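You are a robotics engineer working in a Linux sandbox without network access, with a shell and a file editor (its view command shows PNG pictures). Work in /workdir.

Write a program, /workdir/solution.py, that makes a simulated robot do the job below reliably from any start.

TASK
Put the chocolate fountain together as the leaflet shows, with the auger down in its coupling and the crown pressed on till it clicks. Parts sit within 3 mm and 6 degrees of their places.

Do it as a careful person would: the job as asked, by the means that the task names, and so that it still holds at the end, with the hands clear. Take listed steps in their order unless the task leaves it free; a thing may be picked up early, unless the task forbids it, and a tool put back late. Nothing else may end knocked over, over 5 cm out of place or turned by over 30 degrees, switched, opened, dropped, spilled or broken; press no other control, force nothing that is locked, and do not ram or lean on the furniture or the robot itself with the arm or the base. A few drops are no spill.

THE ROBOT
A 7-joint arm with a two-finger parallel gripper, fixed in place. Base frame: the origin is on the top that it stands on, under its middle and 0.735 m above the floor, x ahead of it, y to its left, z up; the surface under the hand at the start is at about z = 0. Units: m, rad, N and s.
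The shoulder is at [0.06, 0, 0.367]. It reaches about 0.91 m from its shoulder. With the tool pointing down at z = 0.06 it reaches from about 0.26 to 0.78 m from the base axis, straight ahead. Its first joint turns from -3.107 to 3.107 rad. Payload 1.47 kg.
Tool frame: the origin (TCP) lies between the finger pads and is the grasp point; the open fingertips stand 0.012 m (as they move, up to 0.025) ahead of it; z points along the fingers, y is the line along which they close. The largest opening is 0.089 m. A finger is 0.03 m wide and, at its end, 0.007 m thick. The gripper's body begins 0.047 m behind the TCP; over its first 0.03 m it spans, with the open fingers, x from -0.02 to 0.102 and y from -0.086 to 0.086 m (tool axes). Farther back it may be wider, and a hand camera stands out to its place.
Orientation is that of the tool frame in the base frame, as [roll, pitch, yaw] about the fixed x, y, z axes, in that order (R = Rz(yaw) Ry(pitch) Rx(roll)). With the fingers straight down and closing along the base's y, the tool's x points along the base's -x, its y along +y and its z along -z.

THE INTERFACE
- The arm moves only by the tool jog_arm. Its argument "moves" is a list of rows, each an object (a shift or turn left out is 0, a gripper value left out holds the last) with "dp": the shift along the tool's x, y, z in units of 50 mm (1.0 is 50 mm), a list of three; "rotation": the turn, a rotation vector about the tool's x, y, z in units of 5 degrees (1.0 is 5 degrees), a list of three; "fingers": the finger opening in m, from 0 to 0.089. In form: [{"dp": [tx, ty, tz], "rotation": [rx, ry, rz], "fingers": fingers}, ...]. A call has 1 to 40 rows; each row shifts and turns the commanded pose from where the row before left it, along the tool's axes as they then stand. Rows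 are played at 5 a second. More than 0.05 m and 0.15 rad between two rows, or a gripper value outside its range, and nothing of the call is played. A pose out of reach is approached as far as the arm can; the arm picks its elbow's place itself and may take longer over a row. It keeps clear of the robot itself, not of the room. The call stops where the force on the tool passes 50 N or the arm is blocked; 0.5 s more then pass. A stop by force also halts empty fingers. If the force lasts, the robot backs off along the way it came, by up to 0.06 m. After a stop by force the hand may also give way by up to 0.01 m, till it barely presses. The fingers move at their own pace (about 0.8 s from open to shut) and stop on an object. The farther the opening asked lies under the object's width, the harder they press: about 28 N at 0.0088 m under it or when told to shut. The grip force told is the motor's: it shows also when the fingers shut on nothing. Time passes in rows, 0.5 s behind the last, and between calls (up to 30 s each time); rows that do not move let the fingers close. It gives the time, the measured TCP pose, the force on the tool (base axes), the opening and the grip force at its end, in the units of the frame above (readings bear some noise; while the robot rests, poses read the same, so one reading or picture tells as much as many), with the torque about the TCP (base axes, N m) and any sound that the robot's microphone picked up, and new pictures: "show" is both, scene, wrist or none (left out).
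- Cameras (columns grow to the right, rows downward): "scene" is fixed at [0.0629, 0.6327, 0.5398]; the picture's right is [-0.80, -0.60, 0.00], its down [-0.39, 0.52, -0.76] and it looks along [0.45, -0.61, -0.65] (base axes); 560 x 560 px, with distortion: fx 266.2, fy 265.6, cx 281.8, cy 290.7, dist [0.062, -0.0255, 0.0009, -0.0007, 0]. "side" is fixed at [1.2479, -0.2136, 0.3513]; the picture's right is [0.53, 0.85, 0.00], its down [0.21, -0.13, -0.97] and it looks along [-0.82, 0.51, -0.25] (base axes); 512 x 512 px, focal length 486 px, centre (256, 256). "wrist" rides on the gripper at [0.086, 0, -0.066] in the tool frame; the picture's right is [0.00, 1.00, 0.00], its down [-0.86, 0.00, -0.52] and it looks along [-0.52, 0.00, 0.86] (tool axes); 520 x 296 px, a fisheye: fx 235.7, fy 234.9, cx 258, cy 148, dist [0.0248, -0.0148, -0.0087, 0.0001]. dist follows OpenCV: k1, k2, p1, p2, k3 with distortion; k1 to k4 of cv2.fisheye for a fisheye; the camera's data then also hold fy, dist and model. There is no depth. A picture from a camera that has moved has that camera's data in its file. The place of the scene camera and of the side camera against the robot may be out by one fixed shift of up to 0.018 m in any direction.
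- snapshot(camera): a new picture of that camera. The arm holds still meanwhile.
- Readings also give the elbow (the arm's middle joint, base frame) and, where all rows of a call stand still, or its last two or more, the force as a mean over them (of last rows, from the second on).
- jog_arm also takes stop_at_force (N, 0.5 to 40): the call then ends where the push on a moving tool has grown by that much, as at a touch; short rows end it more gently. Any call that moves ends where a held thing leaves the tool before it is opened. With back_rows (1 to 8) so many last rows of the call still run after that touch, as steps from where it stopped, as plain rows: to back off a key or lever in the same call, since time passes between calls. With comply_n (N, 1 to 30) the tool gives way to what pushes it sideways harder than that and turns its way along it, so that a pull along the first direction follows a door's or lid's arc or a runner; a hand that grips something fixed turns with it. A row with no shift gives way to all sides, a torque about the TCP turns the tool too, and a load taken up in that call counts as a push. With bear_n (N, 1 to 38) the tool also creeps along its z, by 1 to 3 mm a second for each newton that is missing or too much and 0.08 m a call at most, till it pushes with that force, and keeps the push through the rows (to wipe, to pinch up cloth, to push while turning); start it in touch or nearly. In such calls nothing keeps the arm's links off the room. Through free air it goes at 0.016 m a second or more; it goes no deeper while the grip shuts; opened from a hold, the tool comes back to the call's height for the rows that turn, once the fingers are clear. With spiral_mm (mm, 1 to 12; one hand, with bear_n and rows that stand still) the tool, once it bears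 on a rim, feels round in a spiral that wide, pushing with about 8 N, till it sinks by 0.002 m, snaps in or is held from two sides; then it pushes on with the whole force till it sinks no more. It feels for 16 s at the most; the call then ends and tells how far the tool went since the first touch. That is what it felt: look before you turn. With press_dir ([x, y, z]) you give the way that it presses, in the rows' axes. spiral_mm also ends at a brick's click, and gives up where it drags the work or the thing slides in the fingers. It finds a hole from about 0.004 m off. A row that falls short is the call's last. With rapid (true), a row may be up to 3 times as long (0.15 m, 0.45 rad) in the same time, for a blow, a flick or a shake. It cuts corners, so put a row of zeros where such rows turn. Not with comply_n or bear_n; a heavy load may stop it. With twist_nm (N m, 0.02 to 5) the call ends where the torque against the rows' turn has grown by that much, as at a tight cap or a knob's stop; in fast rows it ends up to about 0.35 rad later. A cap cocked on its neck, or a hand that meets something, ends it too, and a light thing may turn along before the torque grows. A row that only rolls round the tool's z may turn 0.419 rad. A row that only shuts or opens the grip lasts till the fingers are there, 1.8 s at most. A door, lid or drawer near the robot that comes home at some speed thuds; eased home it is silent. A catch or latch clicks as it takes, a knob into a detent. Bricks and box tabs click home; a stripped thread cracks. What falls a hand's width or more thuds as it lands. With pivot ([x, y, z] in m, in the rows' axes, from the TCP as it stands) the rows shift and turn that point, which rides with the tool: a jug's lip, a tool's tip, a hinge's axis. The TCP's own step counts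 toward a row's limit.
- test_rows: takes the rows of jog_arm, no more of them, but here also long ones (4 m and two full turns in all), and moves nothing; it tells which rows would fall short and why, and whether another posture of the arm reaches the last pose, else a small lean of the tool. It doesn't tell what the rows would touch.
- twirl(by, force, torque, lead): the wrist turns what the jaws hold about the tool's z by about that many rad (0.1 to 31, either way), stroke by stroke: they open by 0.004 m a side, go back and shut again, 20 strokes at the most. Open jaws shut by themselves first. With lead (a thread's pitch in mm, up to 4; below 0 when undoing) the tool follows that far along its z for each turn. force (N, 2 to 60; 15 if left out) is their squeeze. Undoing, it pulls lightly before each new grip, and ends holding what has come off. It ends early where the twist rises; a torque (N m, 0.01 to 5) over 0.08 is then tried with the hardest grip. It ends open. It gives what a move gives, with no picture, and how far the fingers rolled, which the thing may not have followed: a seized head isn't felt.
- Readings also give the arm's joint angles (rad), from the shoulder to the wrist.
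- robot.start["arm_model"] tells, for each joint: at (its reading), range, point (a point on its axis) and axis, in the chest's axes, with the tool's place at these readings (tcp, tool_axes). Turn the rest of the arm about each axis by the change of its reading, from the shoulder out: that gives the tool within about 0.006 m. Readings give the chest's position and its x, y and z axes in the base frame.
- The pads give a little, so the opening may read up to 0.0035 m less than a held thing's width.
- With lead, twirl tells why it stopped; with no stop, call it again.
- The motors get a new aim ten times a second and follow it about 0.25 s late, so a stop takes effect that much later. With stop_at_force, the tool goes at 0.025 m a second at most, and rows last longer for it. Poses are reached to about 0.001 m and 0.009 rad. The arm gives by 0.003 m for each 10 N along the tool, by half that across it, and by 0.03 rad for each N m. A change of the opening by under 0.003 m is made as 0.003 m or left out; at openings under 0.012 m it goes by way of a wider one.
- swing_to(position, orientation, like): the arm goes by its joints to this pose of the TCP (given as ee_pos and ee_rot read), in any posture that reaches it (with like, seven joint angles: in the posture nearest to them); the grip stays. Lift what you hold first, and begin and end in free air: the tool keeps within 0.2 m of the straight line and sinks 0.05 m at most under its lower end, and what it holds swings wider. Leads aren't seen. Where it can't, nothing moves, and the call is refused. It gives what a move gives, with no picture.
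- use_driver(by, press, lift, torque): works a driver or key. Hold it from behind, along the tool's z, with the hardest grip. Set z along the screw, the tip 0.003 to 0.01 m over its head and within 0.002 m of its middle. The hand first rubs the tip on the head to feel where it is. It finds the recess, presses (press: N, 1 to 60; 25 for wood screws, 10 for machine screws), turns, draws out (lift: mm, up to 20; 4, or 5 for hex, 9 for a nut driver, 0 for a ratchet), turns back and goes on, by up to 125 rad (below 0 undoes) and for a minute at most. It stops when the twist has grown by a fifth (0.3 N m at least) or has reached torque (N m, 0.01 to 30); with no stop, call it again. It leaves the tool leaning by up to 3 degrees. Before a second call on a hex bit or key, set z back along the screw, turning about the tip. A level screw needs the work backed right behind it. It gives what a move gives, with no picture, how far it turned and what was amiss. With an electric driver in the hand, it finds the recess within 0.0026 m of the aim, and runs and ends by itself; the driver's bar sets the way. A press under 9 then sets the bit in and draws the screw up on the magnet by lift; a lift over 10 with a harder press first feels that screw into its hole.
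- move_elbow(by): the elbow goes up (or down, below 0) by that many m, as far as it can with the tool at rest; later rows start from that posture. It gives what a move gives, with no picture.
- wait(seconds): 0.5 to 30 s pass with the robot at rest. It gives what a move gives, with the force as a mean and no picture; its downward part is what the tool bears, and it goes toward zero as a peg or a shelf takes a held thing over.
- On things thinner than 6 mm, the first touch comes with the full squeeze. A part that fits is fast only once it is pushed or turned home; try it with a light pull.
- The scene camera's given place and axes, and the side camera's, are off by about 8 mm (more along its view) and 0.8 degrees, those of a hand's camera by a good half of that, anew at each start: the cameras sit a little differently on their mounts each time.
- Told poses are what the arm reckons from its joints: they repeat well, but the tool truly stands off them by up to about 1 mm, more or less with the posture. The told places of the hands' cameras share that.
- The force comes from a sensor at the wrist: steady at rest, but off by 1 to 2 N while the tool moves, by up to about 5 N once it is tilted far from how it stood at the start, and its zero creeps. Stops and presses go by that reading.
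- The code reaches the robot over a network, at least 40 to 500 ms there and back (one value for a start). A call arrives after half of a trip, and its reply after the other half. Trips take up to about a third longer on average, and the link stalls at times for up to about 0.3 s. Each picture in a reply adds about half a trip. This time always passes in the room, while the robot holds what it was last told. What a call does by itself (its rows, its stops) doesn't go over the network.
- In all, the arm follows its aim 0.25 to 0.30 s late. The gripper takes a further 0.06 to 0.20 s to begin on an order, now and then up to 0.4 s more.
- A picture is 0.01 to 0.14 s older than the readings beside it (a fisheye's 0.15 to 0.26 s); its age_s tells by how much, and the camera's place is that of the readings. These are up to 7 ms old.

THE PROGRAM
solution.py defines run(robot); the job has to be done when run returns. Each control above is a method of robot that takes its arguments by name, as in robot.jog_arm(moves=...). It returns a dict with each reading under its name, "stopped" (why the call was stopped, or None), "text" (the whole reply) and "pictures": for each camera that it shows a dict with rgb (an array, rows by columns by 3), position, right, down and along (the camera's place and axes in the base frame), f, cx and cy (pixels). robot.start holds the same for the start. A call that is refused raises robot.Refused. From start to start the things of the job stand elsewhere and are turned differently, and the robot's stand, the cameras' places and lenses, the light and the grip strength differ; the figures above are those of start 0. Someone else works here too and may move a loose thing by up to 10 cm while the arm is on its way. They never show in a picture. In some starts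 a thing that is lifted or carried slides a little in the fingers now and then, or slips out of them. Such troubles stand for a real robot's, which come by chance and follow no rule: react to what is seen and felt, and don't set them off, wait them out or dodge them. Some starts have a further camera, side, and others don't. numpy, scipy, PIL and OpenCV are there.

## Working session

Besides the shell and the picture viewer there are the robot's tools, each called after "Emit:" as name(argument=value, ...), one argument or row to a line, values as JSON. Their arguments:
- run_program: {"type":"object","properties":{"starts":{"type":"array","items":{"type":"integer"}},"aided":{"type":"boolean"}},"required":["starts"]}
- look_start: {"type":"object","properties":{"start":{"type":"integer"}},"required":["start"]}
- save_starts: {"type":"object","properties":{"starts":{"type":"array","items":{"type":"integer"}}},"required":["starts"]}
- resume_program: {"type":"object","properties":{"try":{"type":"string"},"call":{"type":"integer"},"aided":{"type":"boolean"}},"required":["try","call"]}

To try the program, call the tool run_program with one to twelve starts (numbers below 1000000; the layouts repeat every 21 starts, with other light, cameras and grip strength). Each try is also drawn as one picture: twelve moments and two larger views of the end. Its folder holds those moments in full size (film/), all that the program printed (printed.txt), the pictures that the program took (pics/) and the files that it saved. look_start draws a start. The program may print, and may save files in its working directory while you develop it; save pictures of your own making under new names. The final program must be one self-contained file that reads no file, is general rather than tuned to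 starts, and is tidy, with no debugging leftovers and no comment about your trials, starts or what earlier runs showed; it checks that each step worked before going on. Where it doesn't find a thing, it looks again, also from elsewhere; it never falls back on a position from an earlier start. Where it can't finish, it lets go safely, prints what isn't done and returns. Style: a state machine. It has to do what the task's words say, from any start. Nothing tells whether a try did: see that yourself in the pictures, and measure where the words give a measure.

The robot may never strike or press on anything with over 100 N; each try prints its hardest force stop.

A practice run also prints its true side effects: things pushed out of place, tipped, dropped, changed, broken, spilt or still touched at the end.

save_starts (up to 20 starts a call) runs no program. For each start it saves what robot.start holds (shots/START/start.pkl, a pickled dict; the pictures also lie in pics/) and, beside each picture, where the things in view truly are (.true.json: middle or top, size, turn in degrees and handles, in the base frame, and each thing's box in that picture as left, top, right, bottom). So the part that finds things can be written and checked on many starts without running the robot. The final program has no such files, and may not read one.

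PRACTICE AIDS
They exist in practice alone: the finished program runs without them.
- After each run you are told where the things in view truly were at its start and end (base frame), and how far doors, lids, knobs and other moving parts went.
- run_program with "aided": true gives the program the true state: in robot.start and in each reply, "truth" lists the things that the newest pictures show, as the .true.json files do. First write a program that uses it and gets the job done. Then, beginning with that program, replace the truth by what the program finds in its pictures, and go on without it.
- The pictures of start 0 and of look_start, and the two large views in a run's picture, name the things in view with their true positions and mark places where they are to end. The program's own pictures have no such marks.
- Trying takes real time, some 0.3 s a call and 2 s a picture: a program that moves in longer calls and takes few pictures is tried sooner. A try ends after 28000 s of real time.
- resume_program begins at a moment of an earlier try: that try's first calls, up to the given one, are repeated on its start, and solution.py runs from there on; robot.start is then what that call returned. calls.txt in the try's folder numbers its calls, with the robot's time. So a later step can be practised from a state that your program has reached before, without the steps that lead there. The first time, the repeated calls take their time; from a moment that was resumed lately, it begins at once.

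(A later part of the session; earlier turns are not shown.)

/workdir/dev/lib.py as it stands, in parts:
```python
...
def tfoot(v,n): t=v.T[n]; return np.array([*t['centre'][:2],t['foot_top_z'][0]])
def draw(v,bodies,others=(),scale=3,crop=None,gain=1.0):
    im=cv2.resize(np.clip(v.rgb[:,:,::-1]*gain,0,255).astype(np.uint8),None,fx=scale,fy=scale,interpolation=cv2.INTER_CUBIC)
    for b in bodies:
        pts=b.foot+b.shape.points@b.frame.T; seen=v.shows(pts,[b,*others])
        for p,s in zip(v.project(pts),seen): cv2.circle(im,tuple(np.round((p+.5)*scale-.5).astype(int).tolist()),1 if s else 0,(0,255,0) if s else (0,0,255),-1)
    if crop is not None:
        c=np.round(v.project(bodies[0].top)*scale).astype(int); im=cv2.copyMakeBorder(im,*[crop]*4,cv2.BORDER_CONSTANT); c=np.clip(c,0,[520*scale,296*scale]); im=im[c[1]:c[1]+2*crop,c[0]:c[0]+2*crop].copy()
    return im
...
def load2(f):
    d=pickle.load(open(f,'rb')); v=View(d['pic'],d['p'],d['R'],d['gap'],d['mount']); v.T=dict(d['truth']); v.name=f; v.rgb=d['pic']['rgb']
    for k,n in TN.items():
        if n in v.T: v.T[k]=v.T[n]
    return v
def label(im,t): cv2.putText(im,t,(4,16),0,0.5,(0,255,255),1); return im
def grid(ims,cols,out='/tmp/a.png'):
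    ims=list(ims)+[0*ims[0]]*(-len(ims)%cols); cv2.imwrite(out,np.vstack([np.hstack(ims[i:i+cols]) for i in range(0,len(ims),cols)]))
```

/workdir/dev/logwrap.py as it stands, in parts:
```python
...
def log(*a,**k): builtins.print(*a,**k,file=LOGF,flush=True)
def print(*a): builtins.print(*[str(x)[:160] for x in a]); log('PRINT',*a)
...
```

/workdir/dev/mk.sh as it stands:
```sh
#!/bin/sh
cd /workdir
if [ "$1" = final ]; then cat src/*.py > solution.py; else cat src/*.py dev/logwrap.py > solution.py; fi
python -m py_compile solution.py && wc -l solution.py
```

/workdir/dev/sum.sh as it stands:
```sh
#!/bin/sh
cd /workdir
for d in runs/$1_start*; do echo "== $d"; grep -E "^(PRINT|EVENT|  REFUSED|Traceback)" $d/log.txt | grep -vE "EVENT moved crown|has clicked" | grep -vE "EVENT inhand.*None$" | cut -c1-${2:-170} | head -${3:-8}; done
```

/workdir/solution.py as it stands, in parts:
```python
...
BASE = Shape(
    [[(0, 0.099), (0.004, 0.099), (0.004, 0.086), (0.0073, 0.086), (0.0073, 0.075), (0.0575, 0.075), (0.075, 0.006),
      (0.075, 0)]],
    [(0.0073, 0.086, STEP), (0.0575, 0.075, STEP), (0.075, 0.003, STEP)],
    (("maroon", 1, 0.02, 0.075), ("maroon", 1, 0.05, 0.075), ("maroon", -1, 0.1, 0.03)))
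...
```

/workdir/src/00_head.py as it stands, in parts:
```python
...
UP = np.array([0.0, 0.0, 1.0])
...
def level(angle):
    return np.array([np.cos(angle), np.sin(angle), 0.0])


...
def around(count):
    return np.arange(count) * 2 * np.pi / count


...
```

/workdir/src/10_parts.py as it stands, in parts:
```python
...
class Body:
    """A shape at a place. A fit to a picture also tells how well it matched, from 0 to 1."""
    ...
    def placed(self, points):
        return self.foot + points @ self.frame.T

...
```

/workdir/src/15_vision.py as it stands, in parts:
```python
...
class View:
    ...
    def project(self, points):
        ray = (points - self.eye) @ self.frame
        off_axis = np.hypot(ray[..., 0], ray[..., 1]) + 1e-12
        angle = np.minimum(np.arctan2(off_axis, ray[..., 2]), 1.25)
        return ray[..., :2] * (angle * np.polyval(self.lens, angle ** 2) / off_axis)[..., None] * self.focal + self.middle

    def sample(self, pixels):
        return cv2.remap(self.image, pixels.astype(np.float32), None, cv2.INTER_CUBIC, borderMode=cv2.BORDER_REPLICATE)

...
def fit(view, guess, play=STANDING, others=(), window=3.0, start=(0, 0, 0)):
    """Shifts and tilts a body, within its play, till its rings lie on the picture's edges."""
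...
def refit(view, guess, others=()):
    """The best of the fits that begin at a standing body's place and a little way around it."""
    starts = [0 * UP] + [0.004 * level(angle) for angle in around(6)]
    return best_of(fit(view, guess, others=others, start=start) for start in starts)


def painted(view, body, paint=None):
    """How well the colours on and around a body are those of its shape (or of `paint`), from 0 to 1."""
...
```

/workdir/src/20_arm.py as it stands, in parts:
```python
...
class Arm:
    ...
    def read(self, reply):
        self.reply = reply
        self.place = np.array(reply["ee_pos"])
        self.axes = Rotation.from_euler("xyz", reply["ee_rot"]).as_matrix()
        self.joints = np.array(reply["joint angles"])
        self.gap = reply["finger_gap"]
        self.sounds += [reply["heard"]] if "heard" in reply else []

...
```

```bash
cd /workdir && export OMP_NUM_THREADS=1 && (timeout 550 python dev/feas2.py 0 1 2 3 4 5 6 7 8 9 10 > /tmp/f1.txt 2>&1 & timeout 550 python dev/feas2.py 11 12 13 14 15 16 17 18 19 20 > /tmp/f2.txt 2>&1; wait); cat /tmp/f1.txt /tmp/f2.txt | cut -c1-220; dev/mk.sh
```

```text
0 9s bas 2:30>3:13|cou 2:27>3:13|aug 1:32>2:23|tow 1:25>2:22|sie 2:39>2:19|lar 3:11>2:22|med 2:16>2:21|sma 2:11>2:18|cro 2:34>2:22
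1 9s bas 2:2>3:22|cou 2:27>2:13|aug 1:32>2:23|tow 1:26>2:22|sie 2:39>2:19|lar 3:11>2:22|med 2:16>2:21|sma 2:11>2:18|cro 2:34>1:22
2 8s bas 2:34>3:12|cou 2:25>4:13|aug 1:31>3:23|tow 1:26>2:22|sie 2:39>2:19|lar 3:11>2:22|med 2:16>2:21|sma 2:11>2:18|cro 1:26>1:22
3 8s bas 2:40>4:22|cou 3:21>3:13|aug 1:28>3:23|tow 1:26>2:22|sie 2:39>2:19|lar 3:11>2:22|med 2:16>2:21|sma 2:11>2:18|cro 1:30>1:22
4 9s bas 2:30>3:13|cou 2:27>3:13|aug 1:32>2:23|tow 1:25>2:22|sie 2:39>2:19|lar 3:11>2:22|med 2:16>2:21|sma 2:11>2:18|cro 2:34>2:22
5 9s bas 1:36>3:22|cou 2:27>2:13|aug 1:32>2:23|tow 1:33>2:22|sie 3:28>3:19|lar 2:6>3:22|med 1:16>3:21|sma 3:11>4:18|cro 3:33>3:22
6 9s bas 1:43>3:22|cou 2:27>3:13|aug 1:32>2:23|tow 1:32>2:22|sie 2:18>2:19|lar 2:6>2:22|med 2:16>3:21|sma 3:11>3:18|cro 2:21>2:13
7 10s bas 2:42>4:1|cou 2:27>2:13|aug 1:32>2:23|tow 1:25>2:22|sie 2:39>2:19|lar 2:11>2:22|med 2:16>3:21|sma 2:11>2:18|cro 2:34>1:22
8 9s bas 2:35>4:13|cou 3:23>3:13|aug 1:32>3:23|tow 1:26>2:22|sie 2:39>2:19|lar 3:11>2:22|med 2:16>2:21|sma 2:11>2:18|cro 2:34>2:22
9 10s bas 1:43>3:22|cou 2:20>3:13|aug 1:32>2:23|tow 1:30>2:22|sie 3:33>3:19|lar 3:6>3:22|med 2:16>3:21|sma 3:11>3:18|cro 2:34>2:22
10 8s bas 2:34>3:12|cou 2:27>2:13|aug 1:32>2:23|tow 1:26>2:22|sie 2:39>2:19|lar 3:11>2:22|med 2:16>2:21|sma 2:11>2:18|cro 1:25>1:22
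11 9s bas 2:32>4:22|cou 3:27>3:13|aug 1:32>2:23|tow 1:26>2:22|sie 2:39>2:19|lar 3:11>2:22|med 2:16>2:21|sma 2:11>2:18|cro 2:34>1:22
12 11s bas 1:43>3:22|cou 2:14>3:8|aug 1:32>2:23|tow 1:32>2:22|sie 2:18>2:19|lar 2:6>2:22|med 2:16>3:21|sma 3:11>3:18|cro 2:21>2:13
13 10s bas 1:43>3:22|cou 2:27>2:13|aug 1:32>2:23|tow 1:32>2:22|sie 2:18>2:19|lar 2:6>2:22|med 2:16>3:21|sma 3:11>3:18|cro 2:21>2:13
14 10s bas 1:33>3:22|cou 2:28>2:13|aug 1:32>2:23|tow 1:32>2:22|sie 3:33>3:19|lar 3:6>3:22|med 2:16>3:21|sma 3:11>3:18|cro 2:34>2:22
15 10s bas 1:43>3:22|cou 2:25>3:13|aug 1:32>2:23|tow 1:32>2:22|sie 2:18>2:19|lar 2:6>2:22|med 2:16>3:21|sma 3:11>3:18|cro 2:21>2:13
16 8s bas 2:35>3:22|cou 2:27>3:13|aug 1:32>3:23|tow 1:26>2:22|sie 2:39>2:17|lar 3:11>2:22|med 2:16>2:21|sma 2:11>2:18|cro 2:34>1:22
17 8s bas 2:39>4:12|cou 2:27>3:13|aug 1:32>3:23|tow 1:26>2:22|sie 2:39>2:19|lar 3:11>2:22|med 2:16>2:21|sma 2:11>2:18|cro 2:34>2:22
18 11s bas 1:43>3:22|cou 2:12>4:4|aug 1:32>2:23|tow 1:32>2:22|sie 2:18>2:19|lar 2:6>2:22|med 2:16>3:21|sma 3:11>3:18|cro 2:21>2:13
19 9s bas 2:32>4:22|cou 2:27>2:13|aug 1:32>2:23|tow 1:26>2:22|sie 2:39>2:19|lar 3:11>2:22|med 2:16>2:21|sma 2:11>2:18|cro 2:34>1:22
20 9s bas 2:30>3:13|cou 3:25>3:13|aug 1:32>2:23|tow 1:25>2:22|sie 2:39>2:19|lar 3:11>2:22|med 2:16>2:21|sma 2:11>2:18|cro 2:34>2:22
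1523 solution.py
```

Emit:
run_program(
  starts=[35,40,41,29,28,38,39,21,24,26,30,33],
  aided=true,
)

```text
start 35: the program ran to its end; ended at 480 s after 330 calls; force stops 0; side effects: none; picture: runs/017_start35/film.png
truly, at the start (base frame, m): chocolate fountain base middle [0.495, 0.198, 0.05], turned -135.0 degrees; fountain basin middle [0.771, 0.416, 0.023], turned -135.0 degrees; drive coupling middle [0.632, 0.463, 0.017], turned -28.0 degrees; auger middle [0.646, 0.326, 0.071], turned -135.0 degrees; fountain tower middle [0.703, 0.269, 0.084], turned -135.0 degrees; lump sieve middle [0.271, 0.032, 0.017], turned -135.0 degrees; large tier middle [0.412, 0.006, 0.019], turned -135.0 degrees; medium tier middle [0.313, -0.107, 0.019], turned -135.0 degrees; small tier middle [0.341, 0.112, 0.019], turned -135.0 degrees; fountain crown middle [0.197, -0.039, 0.019], turned -135.0 degrees; plug middle [0.549, -0.436, 0.191], turned 45.0 degrees; tier tray middle [0.323, -0.012, 0.006], turned -135.0 degrees; kitchen tap spout middle [0.829, -0.226, 0.448], turned to 0.0 degrees (shut 0.0, open 60.0)
truly, at the end (base frame, m): chocolate fountain base middle [0.493, 0.196, 0.05], turned -134.0 degrees; fountain basin middle [0.493, 0.196, 0.094], turned 164.0 degrees; drive coupling middle [0.493, 0.196, 0.1], turned -43.0 degrees; auger middle [0.493, 0.196, 0.168], turned -133.0 degrees; fountain tower middle [0.494, 0.197, 0.159], turned -135.0 degrees; lump sieve middle [0.494, 0.197, 0.092], turned 60.0 degrees; large tier middle [0.493, 0.197, 0.128], turned -180.0 degrees; medium tier middle [0.493, 0.197, 0.163], turned -135.0 degrees; small tier middle [0.494, 0.197, 0.199], turned -105.0 degrees; fountain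 crown middle [0.494, 0.197, 0.244], turned 150.0 degrees; chocolate fountain leaflet middle [0.76, 0.071, 0.133], turned -132.0 degrees; tier tray middle [0.323, -0.012, 0.006], turned -135.0 degrees
truly, parts that move: kitchen tap spout turns from 0 (shut) to 60 (open) degrees: 0 at the start, 0 to 0 on the way, 0 at the end; kitchen tap lever turns from 0 (shut) to 40 (open) degrees: -0 at the start, -0 to -0 on the way, -0 at the end
The fountain is together and its crown has clicked.

start 40: the program ran to its end; ended at 431 s after 326 calls; force stops 0; side effects: none; picture: runs/017_start40/film.png
truly, at the start (base frame, m): chocolate fountain base middle [0.509, -0.141, 0.05], turned -45.0 degrees; fountain basin middle [0.315, 0.119, 0.023], turned -45.0 degrees; drive coupling middle [0.301, -0.047, 0.017], turned 171.0 degrees; auger middle [0.404, -0.006, 0.071], turned -45.0 degrees; fountain tower middle [0.461, 0.051, 0.084], turned -45.0 degrees; lump sieve middle [0.669, -0.367, 0.017], turned -46.0 degrees; large tier middle [0.697, -0.227, 0.019], turned -46.0 degrees; medium tier middle [0.809, -0.328, 0.019], turned -46.0 degrees; small tier middle [0.59, -0.296, 0.019], turned -46.0 degrees; fountain crown middle [0.738, -0.442, 0.019], turned -46.0 degrees; tier tray middle [0.714, -0.316, 0.006], turned -46.0 degrees
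truly, at the end (base frame, m): chocolate fountain base middle [0.509, -0.141, 0.05], turned -45.0 degrees; fountain basin middle [0.509, -0.142, 0.094], turned -120.0 degrees; drive coupling middle [0.509, -0.142, 0.1], turned 135.0 degrees; auger middle [0.509, -0.142, 0.168], turned -45.0 degrees; fountain tower middle [0.509, -0.142, 0.159], turned -105.0 degrees; lump sieve middle [0.508, -0.143, 0.092], turned 14.0 degrees; large tier middle [0.509, -0.142, 0.127], turned -45.0 degrees; medium tier middle [0.509, -0.142, 0.163], turned -15.0 degrees; small tier middle [0.509, -0.142, 0.2], turned -1.0 degrees; fountain crown middle [0.509, -0.142, 0.244], turned -1.0 degrees; chocolate fountain leaflet middle [0.691, 0.077, 0.133], turned -42.0 degrees; tier tray middle [0.714, -0.316, 0.006], turned -46.0 degrees; basin tray middle [0.337, 0.069, 0.008], turned -45.0 degrees
truly, parts that move: kitchen tap spout turns from 0 (shut) to 60 (open) degrees: 0 at the start, 0 to 0 on the way, 0 at the end; kitchen tap lever turns from 0 (shut) to 40 (open) degrees: -0 at the start, -0 to -0 on the way, -0 at the end
The fountain is together and its crown has clicked.

start 41: the program ran to its end; ended at 331 s after 191 calls; force stops 0; side effects: none; picture: runs/017_start41/film.png
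truly, at the start (base frame, m): chocolate fountain base middle [0.46, 0.26, 0.05], turned 0.0 degrees; fountain basin middle [0.138, 0.307, 0.023], turned 0.0 degrees; drive coupling middle [0.252, 0.224, 0.017], turned 117.0 degrees; auger middle [0.29, 0.282, 0.071], turned 0.0 degrees; fountain tower middle [0.29, 0.362, 0.084], turned 0.0 degrees; lump sieve middle [0.736, 0.219, 0.017], turned 0.0 degrees; large tier middle [0.655, 0.337, 0.019], turned 0.0 degrees; medium tier middle [0.805, 0.347, 0.019], turned 0.0 degrees; small tier middle [0.63, 0.212, 0.019], turned 0.0 degrees; fountain crown middle [0.838, 0.217, 0.019], turned 0.0 degrees; basin tray middle [0.19, 0.287, 0.008], turned 0.0 degrees; chocolate fountain leaflet middle [0.411, 0.531, 0.133], turned -1.0 degrees
truly, at the end (base frame, m): chocolate fountain base middle [0.46, 0.26, 0.05], turned 0.0 degrees; fountain basin middle [0.138, 0.307, 0.023], turned 0.0 degrees; drive coupling middle [0.252, 0.224, 0.017], turned 117.0 degrees; auger middle [0.29, 0.282, 0.071], turned 0.0 degrees; fountain tower middle [0.29, 0.362, 0.084], turned 0.0 degrees; lump sieve middle [0.736, 0.218, 0.017], turned 0.0 degrees; large tier middle [0.655, 0.336, 0.019], turned 0.0 degrees; medium tier middle [0.805, 0.346, 0.019], turned 0.0 degrees; small tier middle [0.63, 0.211, 0.019], turned 0.0 degrees; fountain crown middle [0.838, 0.216, 0.019], turned 0.0 degrees
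truly, parts that move: kitchen tap lever turns from 0 (shut) to 40 (open) degrees: -0 at the start, -0 to -0 on the way, -0 at the end; kitchen tap spout turns from 0 (shut) to 60 (open) degrees: 0 at the start, 0 to 0 on the way, 0 at the end
survey, basin: too few things show clearly
survey, basin: the base is not to be seen
survey, basin: the base is not to be seen
survey, basin: too few things show clearly
survey, basin: the base is not to be seen
survey, basin: the base is not to be seen
survey, basin: the base is not to be seen
survey, basin: the base is not to be seen
survey, basin: the base is not to be seen
Not done: the basin is not fitted, the drive coupling is not fitted, the auger is not fitted, the tower is not fitted, the lump sieve is not fitted, the large tier is not

start 29: the program ran to its end; ended at 592 s after 343 calls; force stops 0; side effects: none; picture: runs/017_start29/film.png
truly, at the start (base frame, m): chocolate fountain base middle [0.46, 0.26, 0.05], turned 0.0 degrees; fountain basin middle [0.116, 0.3, 0.023], turned 2.0 degrees; drive coupling middle [0.237, 0.225, 0.017], turned -137.0 degrees; auger middle [0.269, 0.28, 0.071], turned 2.0 degrees; fountain tower middle [0.266, 0.359, 0.084], turned 2.0 degrees; lump sieve middle [0.736, 0.208, 0.017], turned -1.0 degrees; large tier middle [0.657, 0.327, 0.019], turned -1.0 degrees; medium tier middle [0.807, 0.335, 0.019], turned -1.0 degrees; small tier middle [0.63, 0.202, 0.019], turned -1.0 degrees; fountain crown middle [0.833, 0.234, 0.019], turned 169.0 degrees
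truly, at the end (base frame, m): chocolate fountain base middle [0.46, 0.26, 0.05], turned 0.0 degrees; fountain basin middle [0.461, 0.26, 0.094], turned -28.0 degrees; drive coupling middle [0.46, 0.26, 0.1], turned -179.0 degrees; auger middle [0.46, 0.26, 0.168], turned 1.0 degrees; fountain tower middle [0.461, 0.259, 0.159], turned -58.0 degrees; lump sieve middle [0.461, 0.26, 0.092], turned 75.0 degrees; large tier middle [0.461, 0.259, 0.127], turned 0.0 degrees; medium tier middle [0.461, 0.259, 0.163], turned 32.0 degrees; small tier middle [0.461, 0.259, 0.2], turned 43.0 degrees; fountain crown middle [0.461, 0.259, 0.244], turned -59.0 degrees; chocolate fountain leaflet middle [0.445, 0.54, 0.133], turned 3.0 degrees; tier tray middle [0.731, 0.276, 0.006], turned -1.0 degrees
truly, parts that move: kitchen tap lever turns from 0 (shut) to 40 (open) degrees: -0 at the start, -0 to -0 on the way, -0 at the end
carry, basin: a swing was stopped: the held thing left the tool; the commanded pose is now the measured one
The fountain is together and its crown has clicked.

start 28: the program ran to its end; ended at 486 s after 321 calls; force stops 0; side effects: none; picture: runs/017_start28/film.png
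truly, at the start (base frame, m): chocolate fountain base middle [0.51, 0.21, 0.05], turned 0.0 degrees; fountain basin middle [0.188, 0.257, 0.023], turned 0.0 degrees; drive coupling middle [0.289, 0.135, 0.017], turned 142.0 degrees; auger middle [0.34, 0.232, 0.071], turned 0.0 degrees; fountain tower middle [0.34, 0.312, 0.084], turned 0.0 degrees; lump sieve middle [0.779, 0.161, 0.017], turned 2.0 degrees; large tier middle [0.695, 0.277, 0.019], turned 2.0 degrees; medium tier middle [0.845, 0.291, 0.019], turned 2.0 degrees; small tier middle [0.674, 0.152, 0.019], turned 2.0 degrees; fountain crown middle [0.882, 0.162, 0.019], turned 2.0 degrees; basin tray middle [0.24, 0.237, 0.008], turned 0.0 degrees; chocolate fountain leaflet middle [0.496, 0.488, 0.133], turned 2.0 degrees; kitchen tap lever middle [0.478, 0.725, 0.247], turned to -0.0 degrees (shut 0.0, open 40.0)
truly, at the end (base frame, m): chocolate fountain base middle [0.51, 0.21, 0.05], turned 0.0 degrees; fountain basin middle [0.51, 0.21, 0.094], turned -74.0 degrees; drive coupling middle [0.51, 0.21, 0.1], turned 90.0 degrees; auger middle [0.51, 0.21, 0.168], turned 0.0 degrees; fountain tower middle [0.51, 0.211, 0.159], turned -45.0 degrees; lump sieve middle [0.51, 0.212, 0.092], turned 89.0 degrees; large tier middle [0.51, 0.211, 0.128], turned 1.0 degrees; medium tier middle [0.51, 0.212, 0.163], turned -44.0 degrees; small tier middle [0.51, 0.212, 0.2], turned 31.0 degrees; fountain crown middle [0.51, 0.211, 0.244], turned 123.0 degrees; chocolate fountain leaflet middle [0.496, 0.488, 0.133], turned 2.0 degrees; tier tray middle [0.772, 0.229, 0.006], turned 1.0 degrees; basin tray middle [0.24, 0.237, 0.008], turned 0.0 degrees
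truly, parts that move: kitchen tap lever turns from 0 (shut) to 40 (open) degrees: -0 at the start, -0 to -0 on the way, -0 at the end; kitchen tap spout turns from 0 (shut) to 60 (open) degrees: 0 at the start, 0 to 0 on the way, 0 at the end
The fountain is together and its crown has clicked.

start 38: the program ran to its end; ended at 498 s after 355 calls; force stops 0; side effects: none; picture: runs/017_start38/film.png
truly, at the start (base frame, m): chocolate fountain base middle [0.46, 0.26, 0.05], turned 0.0 degrees; fountain basin middle [0.117, 0.307, 0.023], turned -1.0 degrees; drive coupling middle [0.268, 0.182, 0.017], turned 106.0 degrees; auger middle [0.269, 0.28, 0.071], turned -1.0 degrees; fountain tower middle [0.27, 0.36, 0.084], turned -1.0 degrees; lump sieve middle [0.738, 0.211, 0.017], turned 2.0 degrees; large tier middle [0.652, 0.325, 0.019], turned 2.0 degrees; medium tier middle [0.801, 0.342, 0.019], turned 2.0 degrees; small tier middle [0.632, 0.2, 0.019], turned 2.0 degrees; fountain crown middle [0.828, 0.23, 0.019], turned -97.0 degrees
truly, at the end (base frame, m): chocolate fountain base middle [0.46, 0.26, 0.05], turned 0.0 degrees; fountain basin middle [0.461, 0.26, 0.094], turned -16.0 degrees; drive coupling middle [0.46, 0.26, 0.1], turned 88.0 degrees; auger middle [0.46, 0.259, 0.168], turned -4.0 degrees; fountain tower middle [0.461, 0.26, 0.159], turned 0.0 degrees; lump sieve middle [0.46, 0.26, 0.092], turned 77.0 degrees; large tier middle [0.461, 0.26, 0.127], turned 2.0 degrees; medium tier middle [0.461, 0.26, 0.163], turned 31.0 degrees; small tier middle [0.461, 0.26, 0.2], turned 47.0 degrees; fountain crown middle [0.461, 0.26, 0.244], turned 39.0 degrees; chocolate fountain leaflet middle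 [0.418, 0.528, 0.133], turned 1.0 degrees; tier tray middle [0.729, 0.279, 0.006], turned 2.0 degrees
truly, parts that move: kitchen tap lever turns from 0 (shut) to 40 (open) degrees: -0 at the start, -0 to -0 on the way, -0 at the end; kitchen tap spout turns from 0 (shut) to 60 (open) degrees: 0 at the start, 0 to 0 on the way, 0 at the end
survey, basin: too few things show clearly
grasp, drive coupling: it is not where it was
The fountain is together and its crown has clicked.

start 39: the program ran to its end; ended at 535 s after 362 calls; force stops 0; side effects: none; picture: runs/017_start39/film.png
truly, at the start (base frame, m): chocolate fountain base middle [0.49, -0.21, 0.05], turned -180.0 degrees; fountain basin middle [0.834, -0.244, 0.023], turned -177.0 degrees; drive coupling middle [0.714, -0.235, 0.017], turned -82.0 degrees; auger middle [0.681, -0.226, 0.071], turned -177.0 degrees; fountain tower middle [0.684, -0.306, 0.084], turned -177.0 degrees; lump sieve middle [0.214, -0.169, 0.017], turned 180.0 degrees; large tier middle [0.295, -0.287, 0.019], turned 180.0 degrees; medium tier middle [0.145, -0.297, 0.019], turned -180.0 degrees; small tier middle [0.32, -0.162, 0.019], turned -180.0 degrees; fountain crown middle [0.112, -0.167, 0.019], turned -180.0 degrees
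truly, at the end (base frame, m): chocolate fountain base middle [0.519, -0.14, 0.05], turned 176.0 degrees; fountain basin middle [0.519, -0.14, 0.094], turned 86.0 degrees; drive coupling middle [0.519, -0.14, 0.1], turned -93.0 degrees; auger middle [0.519, -0.14, 0.168], turned 177.0 degrees; fountain tower middle [0.52, -0.14, 0.159], turned -176.0 degrees; lump sieve middle [0.52, -0.14, 0.092], turned 32.0 degrees; large tier middle [0.52, -0.14, 0.128], turned -165.0 degrees; medium tier middle [0.52, -0.14, 0.164], turned -90.0 degrees; small tier middle [0.519, -0.14, 0.2], turned -133.0 degrees; fountain crown middle [0.52, -0.14, 0.244], turned 135.0 degrees; chocolate fountain leaflet middle [0.513, -0.493, 0.133], turned 175.0 degrees; tier tray middle [0.22, -0.237, 0.006], turned -180.0 degrees; basin tray middle [0.781, -0.226, 0.008], turned -177.0 degrees
truly, parts that move: kitchen tap lever turns from 0 (shut) to 40 (open) degrees: -0 at the start, -0 to -0 on the way, -0 at the end; kitchen tap spout turns from 0 (shut) to 60 (open) degrees: 0 at the start, 0 to 0 on the way, 0 at the end
lift, small tier: a move was stopped: stopped in row 3: the held thing left the tool; the commanded pose is now the measured one
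The fountain is together and its crown has clicked.

start 21: the program ran to its end; ended at 206 s after 133 calls; force stops 0; side effects: fountain coupling is still touched; picture: runs/017_start21/film.png
truly, at the start (base frame, m): chocolate fountain base middle [0.46, 0.26, 0.05], turned 0.0 degrees; fountain basin middle [0.138, 0.307, 0.023], turned 0.0 degrees; drive coupling middle [0.296, 0.179, 0.017], turned -6.0 degrees; auger middle [0.29, 0.282, 0.071], turned 0.0 degrees; fountain tower middle [0.29, 0.362, 0.084], turned 0.0 degrees; lump sieve middle [0.736, 0.219, 0.017], turned 0.0 degrees; large tier middle [0.655, 0.337, 0.019], turned 0.0 degrees; medium tier middle [0.805, 0.347, 0.019], turned 0.0 degrees; small tier middle [0.63, 0.212, 0.019], turned 0.0 degrees; fountain crown middle [0.838, 0.217, 0.019], turned 0.0 degrees; basin tray middle [0.19, 0.287, 0.008], turned 0.0 degrees; chocolate fountain leaflet middle [0.46, 0.542, 0.133], turned -4.0 degrees
truly, at the end (base frame, m): chocolate fountain base middle [0.46, 0.26, 0.05], turned 0.0 degrees; fountain basin middle [0.461, 0.26, 0.094], turned -55.0 degrees; drive coupling middle [0.459, 0.257, 0.14], turned -1.0 degrees; auger middle [0.29, 0.282, 0.071], turned 0.0 degrees; fountain tower middle [0.29, 0.362, 0.084], turned 0.0 degrees; lump sieve middle [0.736, 0.219, 0.017], turned 0.0 degrees; large tier middle [0.655, 0.337, 0.019], turned 0.0 degrees; medium tier middle [0.805, 0.347, 0.019], turned 0.0 degrees; small tier middle [0.63, 0.212, 0.019], turned 0.0 degrees; fountain crown middle [0.838, 0.217, 0.019], turned 0.0 degrees; chocolate fountain leaflet middle [0.46, 0.542, 0.133], turned -4.0 degrees; tier tray middle [0.73, 0.287, 0.006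], turned 0.0 degrees; basin tray middle [0.19, 0.287, 0.008], turned 0.0 degrees
see_fountain, basin: the fountain does not show clearly
    ~~~~~~~~~^^
  File "solution.py", line 935, in run
    state = state()
  File "solution.py", line 1506, in g
    try: return f(self)
                ~^^^^^^
  File "solution.py", line 1259, in carry
    if seen.match < GOOD_MATCH or self.part.square and flat_distance(seen.foot, self.shaft_seen_at) > 0.02:
                                                       ~~~~~~~~~~~~~^^^^^^^^^^^^^^^^^^^^^^^^^^^^^^^
  File "solution.py", line 64, in flat_distance
    return float(np.hypot(a[0] - b[0], a[1] - b[1]))
                                 ~^^^
TypeError: 'NoneType' object is not subscriptable

start 24: the program ran to its end; ended at 402 s after 322 calls; force stops 0; side effects: none; picture: runs/017_start24/film.png
truly, at the start (base frame, m): chocolate fountain base middle [0.438, -0.071, 0.05], turned -45.0 degrees; fountain basin middle [0.244, 0.19, 0.023], turned -45.0 degrees; drive coupling middle [0.245, 0.013, 0.017], turned 15.0 degrees; auger middle [0.334, 0.065, 0.071], turned -45.0 degrees; fountain tower middle [0.39, 0.122, 0.084], turned -45.0 degrees; lump sieve middle [0.605, -0.295, 0.017], turned -45.0 degrees; large tier middle [0.631, -0.154, 0.019], turned -45.0 degrees; medium tier middle [0.744, -0.253, 0.019], turned -45.0 degrees; small tier middle [0.525, -0.225, 0.019], turned -45.0 degrees; fountain crown middle [0.675, -0.368, 0.019], turned -45.0 degrees; basin tray middle [0.267, 0.139, 0.008], turned -45.0 degrees; chocolate fountain leaflet middle [0.647, 0.105, 0.133], turned -46.0 degrees; kitchen tap lever middle [0.779, 0.316, 0.247], turned to -0.0 degrees (shut 0.0, open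 40.0)
truly, at the end (base frame, m): chocolate fountain base middle [0.438, -0.071, 0.05], turned -45.0 degrees; fountain basin middle [0.438, -0.07, 0.094], turned -135.0 degrees; drive coupling middle [0.438, -0.07, 0.1], turned -45.0 degrees; auger middle [0.438, -0.07, 0.168], turned -45.0 degrees; fountain tower middle [0.439, -0.069, 0.159], turned -75.0 degrees; lump sieve middle [0.439, -0.069, 0.092], turned 1.0 degrees; large tier middle [0.439, -0.069, 0.128], turned -30.0 degrees; medium tier middle [0.439, -0.069, 0.163], turned -45.0 degrees; small tier middle [0.439, -0.069, 0.199], turned 15.0 degrees; fountain crown middle [0.439, -0.069, 0.244], turned -22.0 degrees; chocolate fountain leaflet middle [0.647, 0.105, 0.133], turned -46.0 degrees; tier tray middle [0.648, -0.243, 0.006], turned -45.0 degrees; basin tray middle [0.267, 0.139, 0.008], turned -45.0 degrees
truly, parts that move: kitchen tap lever turns from 0 (shut) to 40 (open) degrees: -0 at the start, -0 to -0 on the way, -0 at the end; kitchen tap spout turns from 0 (shut) to 60 (open) degrees: 0 at the start, 0 to 0 on the way, 0 at the end
The fountain is together and its crown has clicked.

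start 26: the program ran to its end; ended at 567 s after 399 calls; force stops 0; side effects: none; picture: runs/017_start26/film.png
truly, at the start (base frame, m): chocolate fountain base middle [0.495, 0.127, 0.05], turned -135.0 degrees; fountain basin middle [0.757, 0.342, 0.023], turned -131.0 degrees; drive coupling middle [0.6, 0.362, 0.017], turned 117.0 degrees; auger middle [0.638, 0.244, 0.071], turned -131.0 degrees; fountain tower middle [0.698, 0.192, 0.084], turned -131.0 degrees; lump sieve middle [0.269, -0.025, 0.017], turned -138.0 degrees; large tier middle [0.408, -0.059, 0.019], turned -138.0 degrees; medium tier middle [0.303, -0.167, 0.019], turned -138.0 degrees; small tier middle [0.344, 0.051, 0.019], turned -138.0 degrees; fountain crown middle [0.192, -0.091, 0.019], turned -138.0 degrees; plug middle [0.549, -0.506, 0.191], turned 45.0 degrees; tier tray middle [0.319, -0.072, 0.006], turned -138.0 degrees; chocolate fountain leaflet middle [0.692, -0.069, 0.133], turned -133.0 degrees; kitchen tap spout middle [0.829, -0.297, 0.448], turned to 0.0 degrees (shut 0.0, open 60.0)
truly, at the end (base frame, m): chocolate fountain base middle [0.492, 0.127, 0.05], turned -134.0 degrees; fountain basin middle [0.492, 0.127, 0.094], turned 135.0 degrees; drive coupling middle [0.492, 0.127, 0.1], turned 139.0 degrees; auger middle [0.492, 0.127, 0.168], turned -131.0 degrees; fountain tower middle [0.492, 0.126, 0.159], turned -140.0 degrees; lump sieve middle [0.493, 0.126, 0.092], turned 74.0 degrees; large tier middle [0.493, 0.127, 0.128], turned 173.0 degrees; medium tier middle [0.493, 0.127, 0.164], turned -92.0 degrees; small tier middle [0.493, 0.127, 0.2], turned -93.0 degrees; fountain crown middle [0.492, 0.126, 0.244],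 turned -31.0 degrees; chocolate fountain leaflet middle [0.692, -0.069, 0.133], turned -133.0 degrees; basin tray middle [0.708, 0.316, 0.008], turned -131.0 degrees; tier tray middle [0.319, -0.072, 0.006], turned -138.0 degrees
truly, parts that move: kitchen tap spout turns from 0 (shut) to 60 (open) degrees: 0 at the start, 0 to 0 on the way, 0 at the end; kitchen tap lever turns from 0 (shut) to 40 (open) degrees: -0 at the start, -0 to -0 on the way, -0 at the end
lift, medium tier: a move was stopped: stopped in row 3: the held thing left the tool; the commanded pose is now the measured one
lift, crown: it slid in the fingers
The fountain is together and its crown has clicked.

start 30: the program ran to its end; ended at 588 s after 367 calls; force stops 0; side effects: none; picture: runs/017_start30/film.png
truly, at the start (base frame, m): chocolate fountain base middle [0.495, 0.198, 0.05], turned -135.0 degrees; fountain basin middle [0.756, 0.392, 0.023], turned -135.0 degrees; drive coupling middle [0.634, 0.361, 0.017], turned -79.0 degrees; auger middle [0.631, 0.303, 0.071], turned -135.0 degrees; fountain tower middle [0.687, 0.246, 0.084], turned -135.0 degrees; lump sieve middle [0.271, 0.032, 0.017], turned -135.0 degrees; large tier middle [0.412, 0.006, 0.019], turned -135.0 degrees; medium tier middle [0.313, -0.108, 0.019], turned -135.0 degrees; small tier middle [0.341, 0.112, 0.019], turned -135.0 degrees; fountain crown middle [0.197, -0.039, 0.019], turned -135.0 degrees; tier tray middle [0.323, -0.012, 0.006], turned -135.0 degrees
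truly, at the end (base frame, m): chocolate fountain base middle [0.495, 0.198, 0.05], turned -135.0 degrees; fountain basin middle [0.495, 0.198, 0.094], turned 123.0 degrees; drive coupling middle [0.495, 0.198, 0.1], turned -133.0 degrees; auger middle [0.495, 0.198, 0.168], turned -130.0 degrees; fountain tower middle [0.496, 0.198, 0.159], turned -109.0 degrees; lump sieve middle [0.496, 0.198, 0.092], turned 100.0 degrees; large tier middle [0.496, 0.198, 0.127], turned -169.0 degrees; medium tier middle [0.496, 0.198, 0.163], turned -139.0 degrees; small tier middle [0.496, 0.198, 0.199], turned -169.0 degrees; fountain crown middle [0.496, 0.198, 0.244], turned 15.0 degrees; chocolate fountain leaflet middle [0.683, -0.015, 0.133], turned -131.0 degrees; basin tray middle [0.705, 0.37, 0.008], turned -135.0 degrees; tier tray middle [0.323, -0.012, 0.006], turned -135.0 degrees
truly, parts that move: kitchen tap lever turns from 0 (shut) to 40 (open) degrees: -0 at the start, -0 to -0 on the way, -0 at the end; kitchen tap spout turns from 0 (shut) to 60 (open) degrees: 0 at the start, 0 to 0 on the way, 0 at the end
grasp, drive coupling: it is not where it was
grasp, tower: it is not where it was
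seat, medium tier: a move was stopped: stopped in row 1: the held thing left the tool; the commanded pose is now the measured one
The fountain is together and its crown has clicked.

start 33: the program ran to its end; ended at 496 s after 393 calls; force stops 0; side effects: none; picture: runs/017_start33/film.png
truly, at the start (base frame, m): chocolate fountain base middle [0.49, -0.21, 0.05], turned -180.0 degrees; fountain basin middle [0.812, -0.257, 0.023], turned 180.0 degrees; drive coupling middle [0.697, -0.22, 0.017], turned -138.0 degrees; auger middle [0.66, -0.232, 0.071], turned 180.0 degrees; fountain tower middle [0.66, -0.312, 0.084], turned 180.0 degrees; lump sieve middle [0.214, -0.169, 0.017], turned 180.0 degrees; large tier middle [0.295, -0.287, 0.019], turned 180.0 degrees; medium tier middle [0.145, -0.297, 0.019], turned -180.0 degrees; small tier middle [0.32, -0.162, 0.019], turned -180.0 degrees; fountain crown middle [0.112, -0.167, 0.019], turned -180.0 degrees
truly, at the end (base frame, m): chocolate fountain base middle [0.49, -0.21, 0.05], turned 180.0 degrees; fountain basin middle [0.49, -0.21, 0.094], turned 80.0 degrees; drive coupling middle [0.49, -0.21, 0.1], turned 179.0 degrees; auger middle [0.49, -0.21, 0.168], turned 179.0 degrees; fountain tower middle [0.491, -0.21, 0.159], turned -177.0 degrees; lump sieve middle [0.491, -0.209, 0.092], turned 16.0 degrees; large tier middle [0.491, -0.21, 0.127], turned -177.0 degrees; medium tier middle [0.491, -0.21, 0.163], turned -178.0 degrees; small tier middle [0.491, -0.209, 0.2], turned -150.0 degrees; fountain crown middle [0.491, -0.21, 0.244], turned -111.0 degrees; chocolate fountain leaflet middle [0.468, -0.485, 0.133], turned -178.0 degrees; basin tray middle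 [0.76, -0.237, 0.008], turned -180.0 degrees; tier tray middle [0.22, -0.237, 0.006], turned -180.0 degrees
truly, parts that move: kitchen tap spout turns from 0 (shut) to 60 (open) degrees: 0 at the start, 0 to 0 on the way, 0 at the end
carry, basin: a swing was stopped: the held thing left the tool; the commanded pose is now the measured one
grasp, tower: it is not where it was
carry, crown: a swing was stopped: the held thing left the tool; the commanded pose is now the measured one
The fountain is together and its crown has clicked.
```

```bash
cd /workdir && dev/sum.sh 017 200 8; grep -E "^(STATE|  ERR|PRINT)" runs/017_start21/log.txt | cut -c1-250 | head -40; ls runs/017_start21 runs/017_start41 | head -80
```

```text
== runs/017_start21
PRINT see_fountain, basin: the fountain does not show clearly
EVENT moved basin 71 135.0 [0.138, 0.307, 0.023] [0.141, 0.31, 0.023] 0.0 0.0 0 tcp [0.1391, 0.3116, 0.0326]
EVENT moved drive coupling 123 198.1 [0.296, 0.179, 0.017] [0.293, 0.176, 0.017] -6.0 -9.0 0 tcp [0.2983, 0.1726, 0.0418]
Traceback (most recent call last):
== runs/017_start24
== runs/017_start26
EVENT inhand tower 168 277.2 [-3.5, -0.5, 1.5] tilt 0 [0.492, 0.128, 0.159] gap 0.0327 stopped in row 39: the force on the tool changed by as much as was asked; the commanded pose now lies on the row'
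PRINT lift, medium tier: a move was stopped: stopped in row 3: the held thing left the tool; the commanded pose is now the measured one
PRINT lift, crown: it slid in the fingers
== runs/017_start28
== runs/017_start29
EVENT inhand basin 49 119.4 [-40.8, -35.0, 117.7] tilt 0 [0.123, 0.333, 0.023] gap 0.0458 the held thing left the tool; the commanded pose is now the measured one
PRINT carry, basin: a swing was stopped: the held thing left the tool; the commanded pose is now the measured one
== runs/017_start30
EVENT moved drive coupling 59 126.0 [0.636, 0.36, 0.017] [0.699, 0.329, 0.017] -79.0 -77.0 0 tcp None
EVENT moved drive coupling 60 127.6 [0.699, 0.329, 0.017] [0.707, 0.324, 0.017] -77.0 -77.0 0 tcp [0.6314, 0.3632, 0.0988]
PRINT grasp, drive coupling: it is not where it was
PRINT grasp, tower: it is not where it was
EVENT inhand medium tier 273 452.1 [-54.2, -1.9, 60.5] tilt 1 [0.495, 0.198, 0.163] gap 0.0357 stopped in row 1: the held thing left the tool; the commanded pose is now the measured one
PRINT seat, medium tier: a move was stopped: stopped in row 1: the held thing left the tool; the commanded pose is now the measured one
== runs/017_start33
EVENT inhand basin 44 90.6 [-79.8, -1.6, 159.5] tilt 0 [0.823, -0.262, 0.023] gap 0.046 the held thing left the tool; the commanded pose is now the measured one
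PRINT carry, basin: a swing was stopped: the held thing left the tool; the commanded pose is now the measured one
EVENT moved auger 90 148.0 [0.66, -0.232, 0.071] [0.656, -0.233, 0.072] -180.0 180.0 4 tcp [0.6965, -0.2181, 0.0446]
PRINT grasp, tower: it is not where it was
EVENT inhand crown 337 427.0 [-52.1, -18.9, 61.9] tilt 0 [0.159, -0.213, 0.019] gap 0.0439 the held thing left the tool; the commanded pose is now the measured one
PRINT carry, crown: a swing was stopped: the held thing left the tool; the commanded pose is now the measured one
== runs/017_start35
  REFUSED swing_to [-0.869, -0.332, 0.349, 2.145, 0.115, 1.311, 2.573] -> [ 0.2714 -0.9262  0.      1.8779 -0.3279  1.7386  0.534 ] [ 0.2742 -0.0262  0.6691] it found no way there; nothing moved
== runs/017_start38
  REFUSED swing_to [-0.597, 0.002, 1.082, 1.874, -0.55, 1.768, -0.942] -> [ 0.2708 -0.9266  0.      1.8776 -0.3275  1.7393  0.5334] [ 0.2742 -0.0262  0.6691] it found no way there; nothing moved
PRINT survey, basin: too few things show clearly
EVENT moved drive coupling 79 158.2 [0.268, 0.182, 0.017] [0.247, 0.205, 0.017] 106.0 109.0 0 tcp [0.2695, 0.181, 0.0986]
EVENT moved drive coupling 80 158.2 [0.247, 0.205, 0.017] [0.222, 0.231, 0.017] 109.0 110.0 0 tcp None
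EVENT moved drive coupling 81 159.4 [0.222, 0.231, 0.017] [0.218, 0.235, 0.017] 110.0 110.0 0 tcp [0.27, 0.1808, 0.0989]
PRINT grasp, drive coupling: it is not where it was
== runs/017_start39
EVENT moved base 21 62.3 [0.49, -0.21, 0.05] [0.515, -0.15, 0.05] -180.0 177.0 0 tcp [0.5288, -0.17, 0.1332]
EVENT moved base 22 63.5 [0.515, -0.15, 0.05] [0.519, -0.141, 0.05] 177.0 176.0 0 tcp [0.5288, -0.17, 0.1332]
EVENT moved auger 81 161.0 [0.681, -0.226, 0.071] [0.674, -0.229, 0.072] -177.0 -177.0 7 tcp [0.7167, -0.2282, 0.0454]
EVENT moved auger 86 165.7 [0.674, -0.229, 0.072] [0.68, -0.226, 0.071] -177.0 -177.0 0 tcp [0.7148, -0.2284, 0.0399]
PRINT lift, small tier: a move was stopped: stopped in row 3: the held thing left the tool; the commanded pose is now the measured one
== runs/017_start40
== runs/017_start41
EVENT moved leaflet 24 39.2 [0.411, 0.531, 0.133] [0.418, 0.512, 0.135] -1.0 -2.0 1 tcp [0.4121, 0.624, 0.2691]
PRINT survey, basin: too few things show clearly
PRINT survey, basin: the base is not to be seen
PRINT survey, basin: the base is not to be seen
EVENT moved leaflet 91 159.4 [0.416, 0.51, 0.133] [0.415, 0.502, 0.137] -1.0 0.0 3 tcp [0.4197, 0.6108, 0.2696]
PRINT survey, basin: too few things show clearly
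EVENT moved leaflet 94 168.7 [0.415, 0.502, 0.137] [0.415, 0.508, 0.133] 0.0 0.0 0 tcp [0.4186, 0.6109, 0.3997]
PRINT survey, basin: the base is not to be seen
STATE survey basin t 0 # 0 cpu 1
  ERR survey basin axis [-0.8, 3.4] {'basin': [3.9, 5.5], 'large tier': [-0.1, -3.1], 'medium tier': [-3.7, -5.9], 'lump sieve': [-4.9, -2.2], 'small tier': [-1.8, 0.7], 'crown': [-8.0, -2.8], 'auger': [6.0, 2.6], 'drive coupling': [-0.8, 4.5], 'towe
STATE see_fountain basin t 49.0 # 18 cpu 27
  ERR see_fountain basin axis [0.8, -0.6] turn 0.0
PRINT see_fountain, basin: the fountain does not show clearly
STATE back_off basin t 108.4 # 53 cpu 31
  ERR back_off basin axis [0.8, -0.6]
STATE search basin t 109.7 # 54 cpu 31
  ERR search basin axis [0.8, -0.6]
STATE grasp basin t 119.9 # 60 cpu 32
  ERR grasp basin axis [0.8, -0.6] held [-3.4, 3.0, 0.0] tilt 0
STATE lift basin t 136.1 # 73 cpu 34
  ERR lift basin axis [0.8, -0.6] held [-3.1, 2.9, 0.3] tilt 0
STATE carry basin t 139.9 # 78 cpu 34
  ERR carry basin axis [0.8, -0.6] held [0.3, 4.8, 0.8] tilt 1
STATE seat basin t 147.3 # 85 cpu 34
  ERR seat basin axis [0.8, -0.6]
STATE inspect basin t 162.2 # 94 cpu 34
  ERR inspect basin axis [0.8, -0.6] foot [1.0, 0.0, 75.0] tilt 0
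STATE review basin t 163.2 # 96 cpu 35
  ERR review basin axis [3.1, -4.1] foot [1.0, 0.0, 75.0] tilt 0
STATE grasp drive coupling t 177.8 # 106 cpu 36
  ERR grasp drive coupling axis [3.1, -4.1]
STATE grasp drive coupling t 186.7 # 112 cpu 38
  ERR grasp drive coupling axis [3.1, -4.1] held [4.0, -2.4, 0.0] tilt 0 sq 0.7
STATE lift drive coupling t 199.2 # 125 cpu 39
  ERR lift drive coupling axis [3.1, -4.1] held [3.9, -2.2, 0.0] tilt 0 sq 0.7
STATE carry drive coupling t 201.5 # 128 cpu 39
  ERR carry drive coupling axis [3.1, -4.1] held [4.4, -1.2, 0.2] tilt 0 sq 0.8
runs/017_start21:
005_survey_basin.pkl
008_survey_basin.pkl
011_survey_basin.pkl
014_survey_basin.pkl
018_survey_basin.pkl
021_see_fountain_basin.pkl
025_see_fountain_basin.pkl
029_see_fountain_basin.pkl
032_see_fountain_basin.pkl
035_see_fountain_basin.pkl
039_see_fountain_basin.pkl
043_see_fountain_basin.pkl
046_see_fountain_basin.pkl
049_see_fountain_basin.pkl
053_see_fountain_basin.pkl
057_search_basin.pkl
060_search_basin.pkl
065_grasp_basin.pkl
069_grasp_basin.pkl
073_grasp_basin.pkl
078_lift_basin.pkl
084_carry_basin.pkl
096_inspect_basin.pkl
100_review_basin.pkl
106_review_basin.pkl
112_grasp_coupling.pkl
117_grasp_coupling.pkl
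121_grasp_coupling.pkl
125_grasp_coupling.pkl
128_lift_coupling.pkl
133_carry_coupling.pkl
calls.txt
film
film.png
log.txt
pics
printed.txt
solution.py

runs/017_start41:
004_survey_basin.pkl
009_survey_basin.pkl
013_survey_basin.pkl
016_survey_basin.pkl
019_survey_basin.pkl
022_survey_basin.pkl
026_survey_basin.pkl
031_survey_basin.pkl
036_survey_basin.pkl
040_survey_basin.pkl
043_survey_basin.pkl
051_survey_basin.pkl
056_survey_basin.pkl
060_survey_basin.pkl
063_survey_basin.pkl
071_survey_basin.pkl
076_survey_basin.pkl
080_survey_basin.pkl
083_survey_basin.pkl
086_survey_basin.pkl
089_survey_basin.pkl
093_survey_basin.pkl
098_survey_basin.pkl
103_survey_basin.pkl
107_survey_basin.pkl
110_survey_basin.pkl
118_survey_basin.pkl
123_survey_basin.pkl
127_survey_basin.pkl
130_survey_basin.pkl
138_survey_basin.pkl
143_survey_basin.pkl
147_survey_basin.pkl
150_survey_basin.pkl
158_survey_basin.pkl
163_survey_basin.pkl
167_survey_basin.pkl
170_survey_basin.pkl
178_survey_basin.pkl
```

```bash
cd /workdir && cat dev/sv.py; grep -E "^(STATE|  ERR|PRINT|  #.*snap)" runs/017_start41/log.txt | cut -c1-200 | head -30
```

```text
"""replay surveys"""
exec(open('/workdir/dev/lib.py').read())
import os
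for d in sorted(sum([glob.glob(f'runs/{p}') for p in sys.argv[1:]],[])):
    fs=sorted(glob.glob(d+'/*survey*.pkl'))
    if not fs: continue
    last=load2(sorted(glob.glob(d+'/*.pkl'))[-1]); first=load2(fs[-1]); T={}
    for f in fs[::-1]+[sorted(glob.glob(d+'/*.pkl'))[-1]]:
        for k,t in load2(f).T.items(): T.setdefault(k,t)
    mount=pickle.load(open(sorted(glob.glob(d+'/*.pkl'))[-1],'rb'))['mount']
    views=[load2(f) for f in fs]
    n=next(i for i,v in enumerate(views) if v.eye[2]<0.42)+2
    views=views[:n]
    for v in views: v.remount(mount)
    axis=at_height(T['base']['centre'],0); loose={}; out=[]; t0=time.process_time()
    for part in sorted(LEAFLET_ORDER,key=lambda p:-p.shape.radius):
        k=[a for a,b in P.items() if b is part][0]
        b=find(views[1:],part.shape,axis+TRAY_FLOOR*UP,0.5,[Body(FOUNTAINS[0],axis),*loose.values()])
        if b: loose[k]=b; e=flat_distance(b.foot,T[k]['centre'])*1000; out.append(f'{k[:3]} {b.match:.2f}'+(f' !!{e:.0f}' if e>4 else ''))
        else: out.append(k.upper()+' --')
    print(d[5:],n,' '.join(out),'%.0fs'%(time.process_time()-t0),flush=True)
STATE survey basin t 0 # 0 cpu 1
  #4 snap
  #9 snap
  #13 snap
  #16 snap
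  #19 snap
  #22 snap
  #26 snap
  ERR survey basin axis [-222.0, 397.5] {} mount [0.0, 0.0, 0.0, 0.0, 0.0, 0.0]
PRINT survey, basin: too few things show clearly
STATE survey basin t 40.3 # 26 cpu 11
  #31 snap
  #36 snap
  #40 snap
  #43 snap
  ERR survey basin axis [-222.0, 397.5] {} mount [0.0, 0.0, 0.0, 0.0, 0.0, 0.0]
PRINT survey, basin: the base is not to be seen
STATE survey basin t 77.5 # 43 cpu 13
  #51 snap
  #56 snap
  #60 snap
  #63 snap
  ERR survey basin axis [-222.0, 397.5] {} mount [0.0, 0.0, 0.0, 0.0, 0.0, 0.0]
PRINT survey, basin: the base is not to be seen
STATE survey basin t 113.4 # 63 cpu 15
  #71 snap
  #76 snap
  #80 snap
  #83 snap
  #86 snap
```

```bash
cd /workdir && cat > dev/w1.py <<'E'
exec(open('/workdir/dev/lib.py').read())
ims=[]
for f in ['runs/017_start41/004_survey_basin.pkl','runs/017_start41/031_survey_basin.pkl','runs/017_start41/040_survey_basin.pkl','runs/017_start38/'+sorted(x.split('/')[-1] for x in glob.glob('runs/017_start38/*survey*'))[0],'runs/017_start21/021_see_fountain_basin.pkl','runs/017_start21/025_see_fountain_basin.pkl']:
    v=load2(f); b=Body(BASE,tfoot(v,'base')) if 'base' in v.T else None
    im=draw(v,[],scale=2)
    if b is not None:
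        r=fit(v,b,window=8); r=refit(v,r); print(f,'match %.2f paint %.2f'%(r.match,painted(v,r)),(r.foot-b.foot)*1000)
        pts=r.placed(np.array([rad*level(a)+0.075*UP for rad in (0.02,0.05) for a in around(12)])); c=v.sample(v.project(pts)[None])[0]
        l=np.log(c+5); print('  colour',c.mean(0),np.median(l[:,0]-l[:,1]),np.median(l[:,2]-l[:,1]),np.median(l[:,1]))
    ims.append(label(im,f[5:]))
grid(ims,2)
E
python dev/w1.py
```

```text
runs/017_start41/004_survey_basin.pkl match 0.64 paint 0.21 [2.89 4.9  0.  ]
  colour [79.63 30.14 15.19] 0.9038664 -0.5784875 3.4901977
runs/017_start41/031_survey_basin.pkl match 0.68 paint 0.09 [ 3.11  5.39 -0.  ]
  colour [72.71 26.51 12.67] 0.93318987 -0.5801052 3.4126027
runs/017_start41/040_survey_basin.pkl match 0.55 paint 0.01 [3.38 4.24 0.  ]
  colour [66.73 22.34  9.94] 0.9679054 -0.6053368 3.320323
runs/017_start38/006_survey_basin.pkl match 0.75 paint 0.00 [-6.23  1.86  0.  ]
  colour [55.13 37.22 29.9 ] 0.11920476 -0.07278931 3.6927853
runs/017_start21/021_see_fountain_basin.pkl match 0.40 paint 1.00 [ 1.52  6.99 -0.  ]
  colour [57.23 28.75 19.19] 0.61379135 -0.3357495 3.5142422
runs/017_start21/025_see_fountain_basin.pkl match 0.51 paint 1.00 [ 0.33 -6.74 -0.  ]
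  colour [54.2  25.11 15.53] 0.6836566 -0.38912916 3.3920941
```

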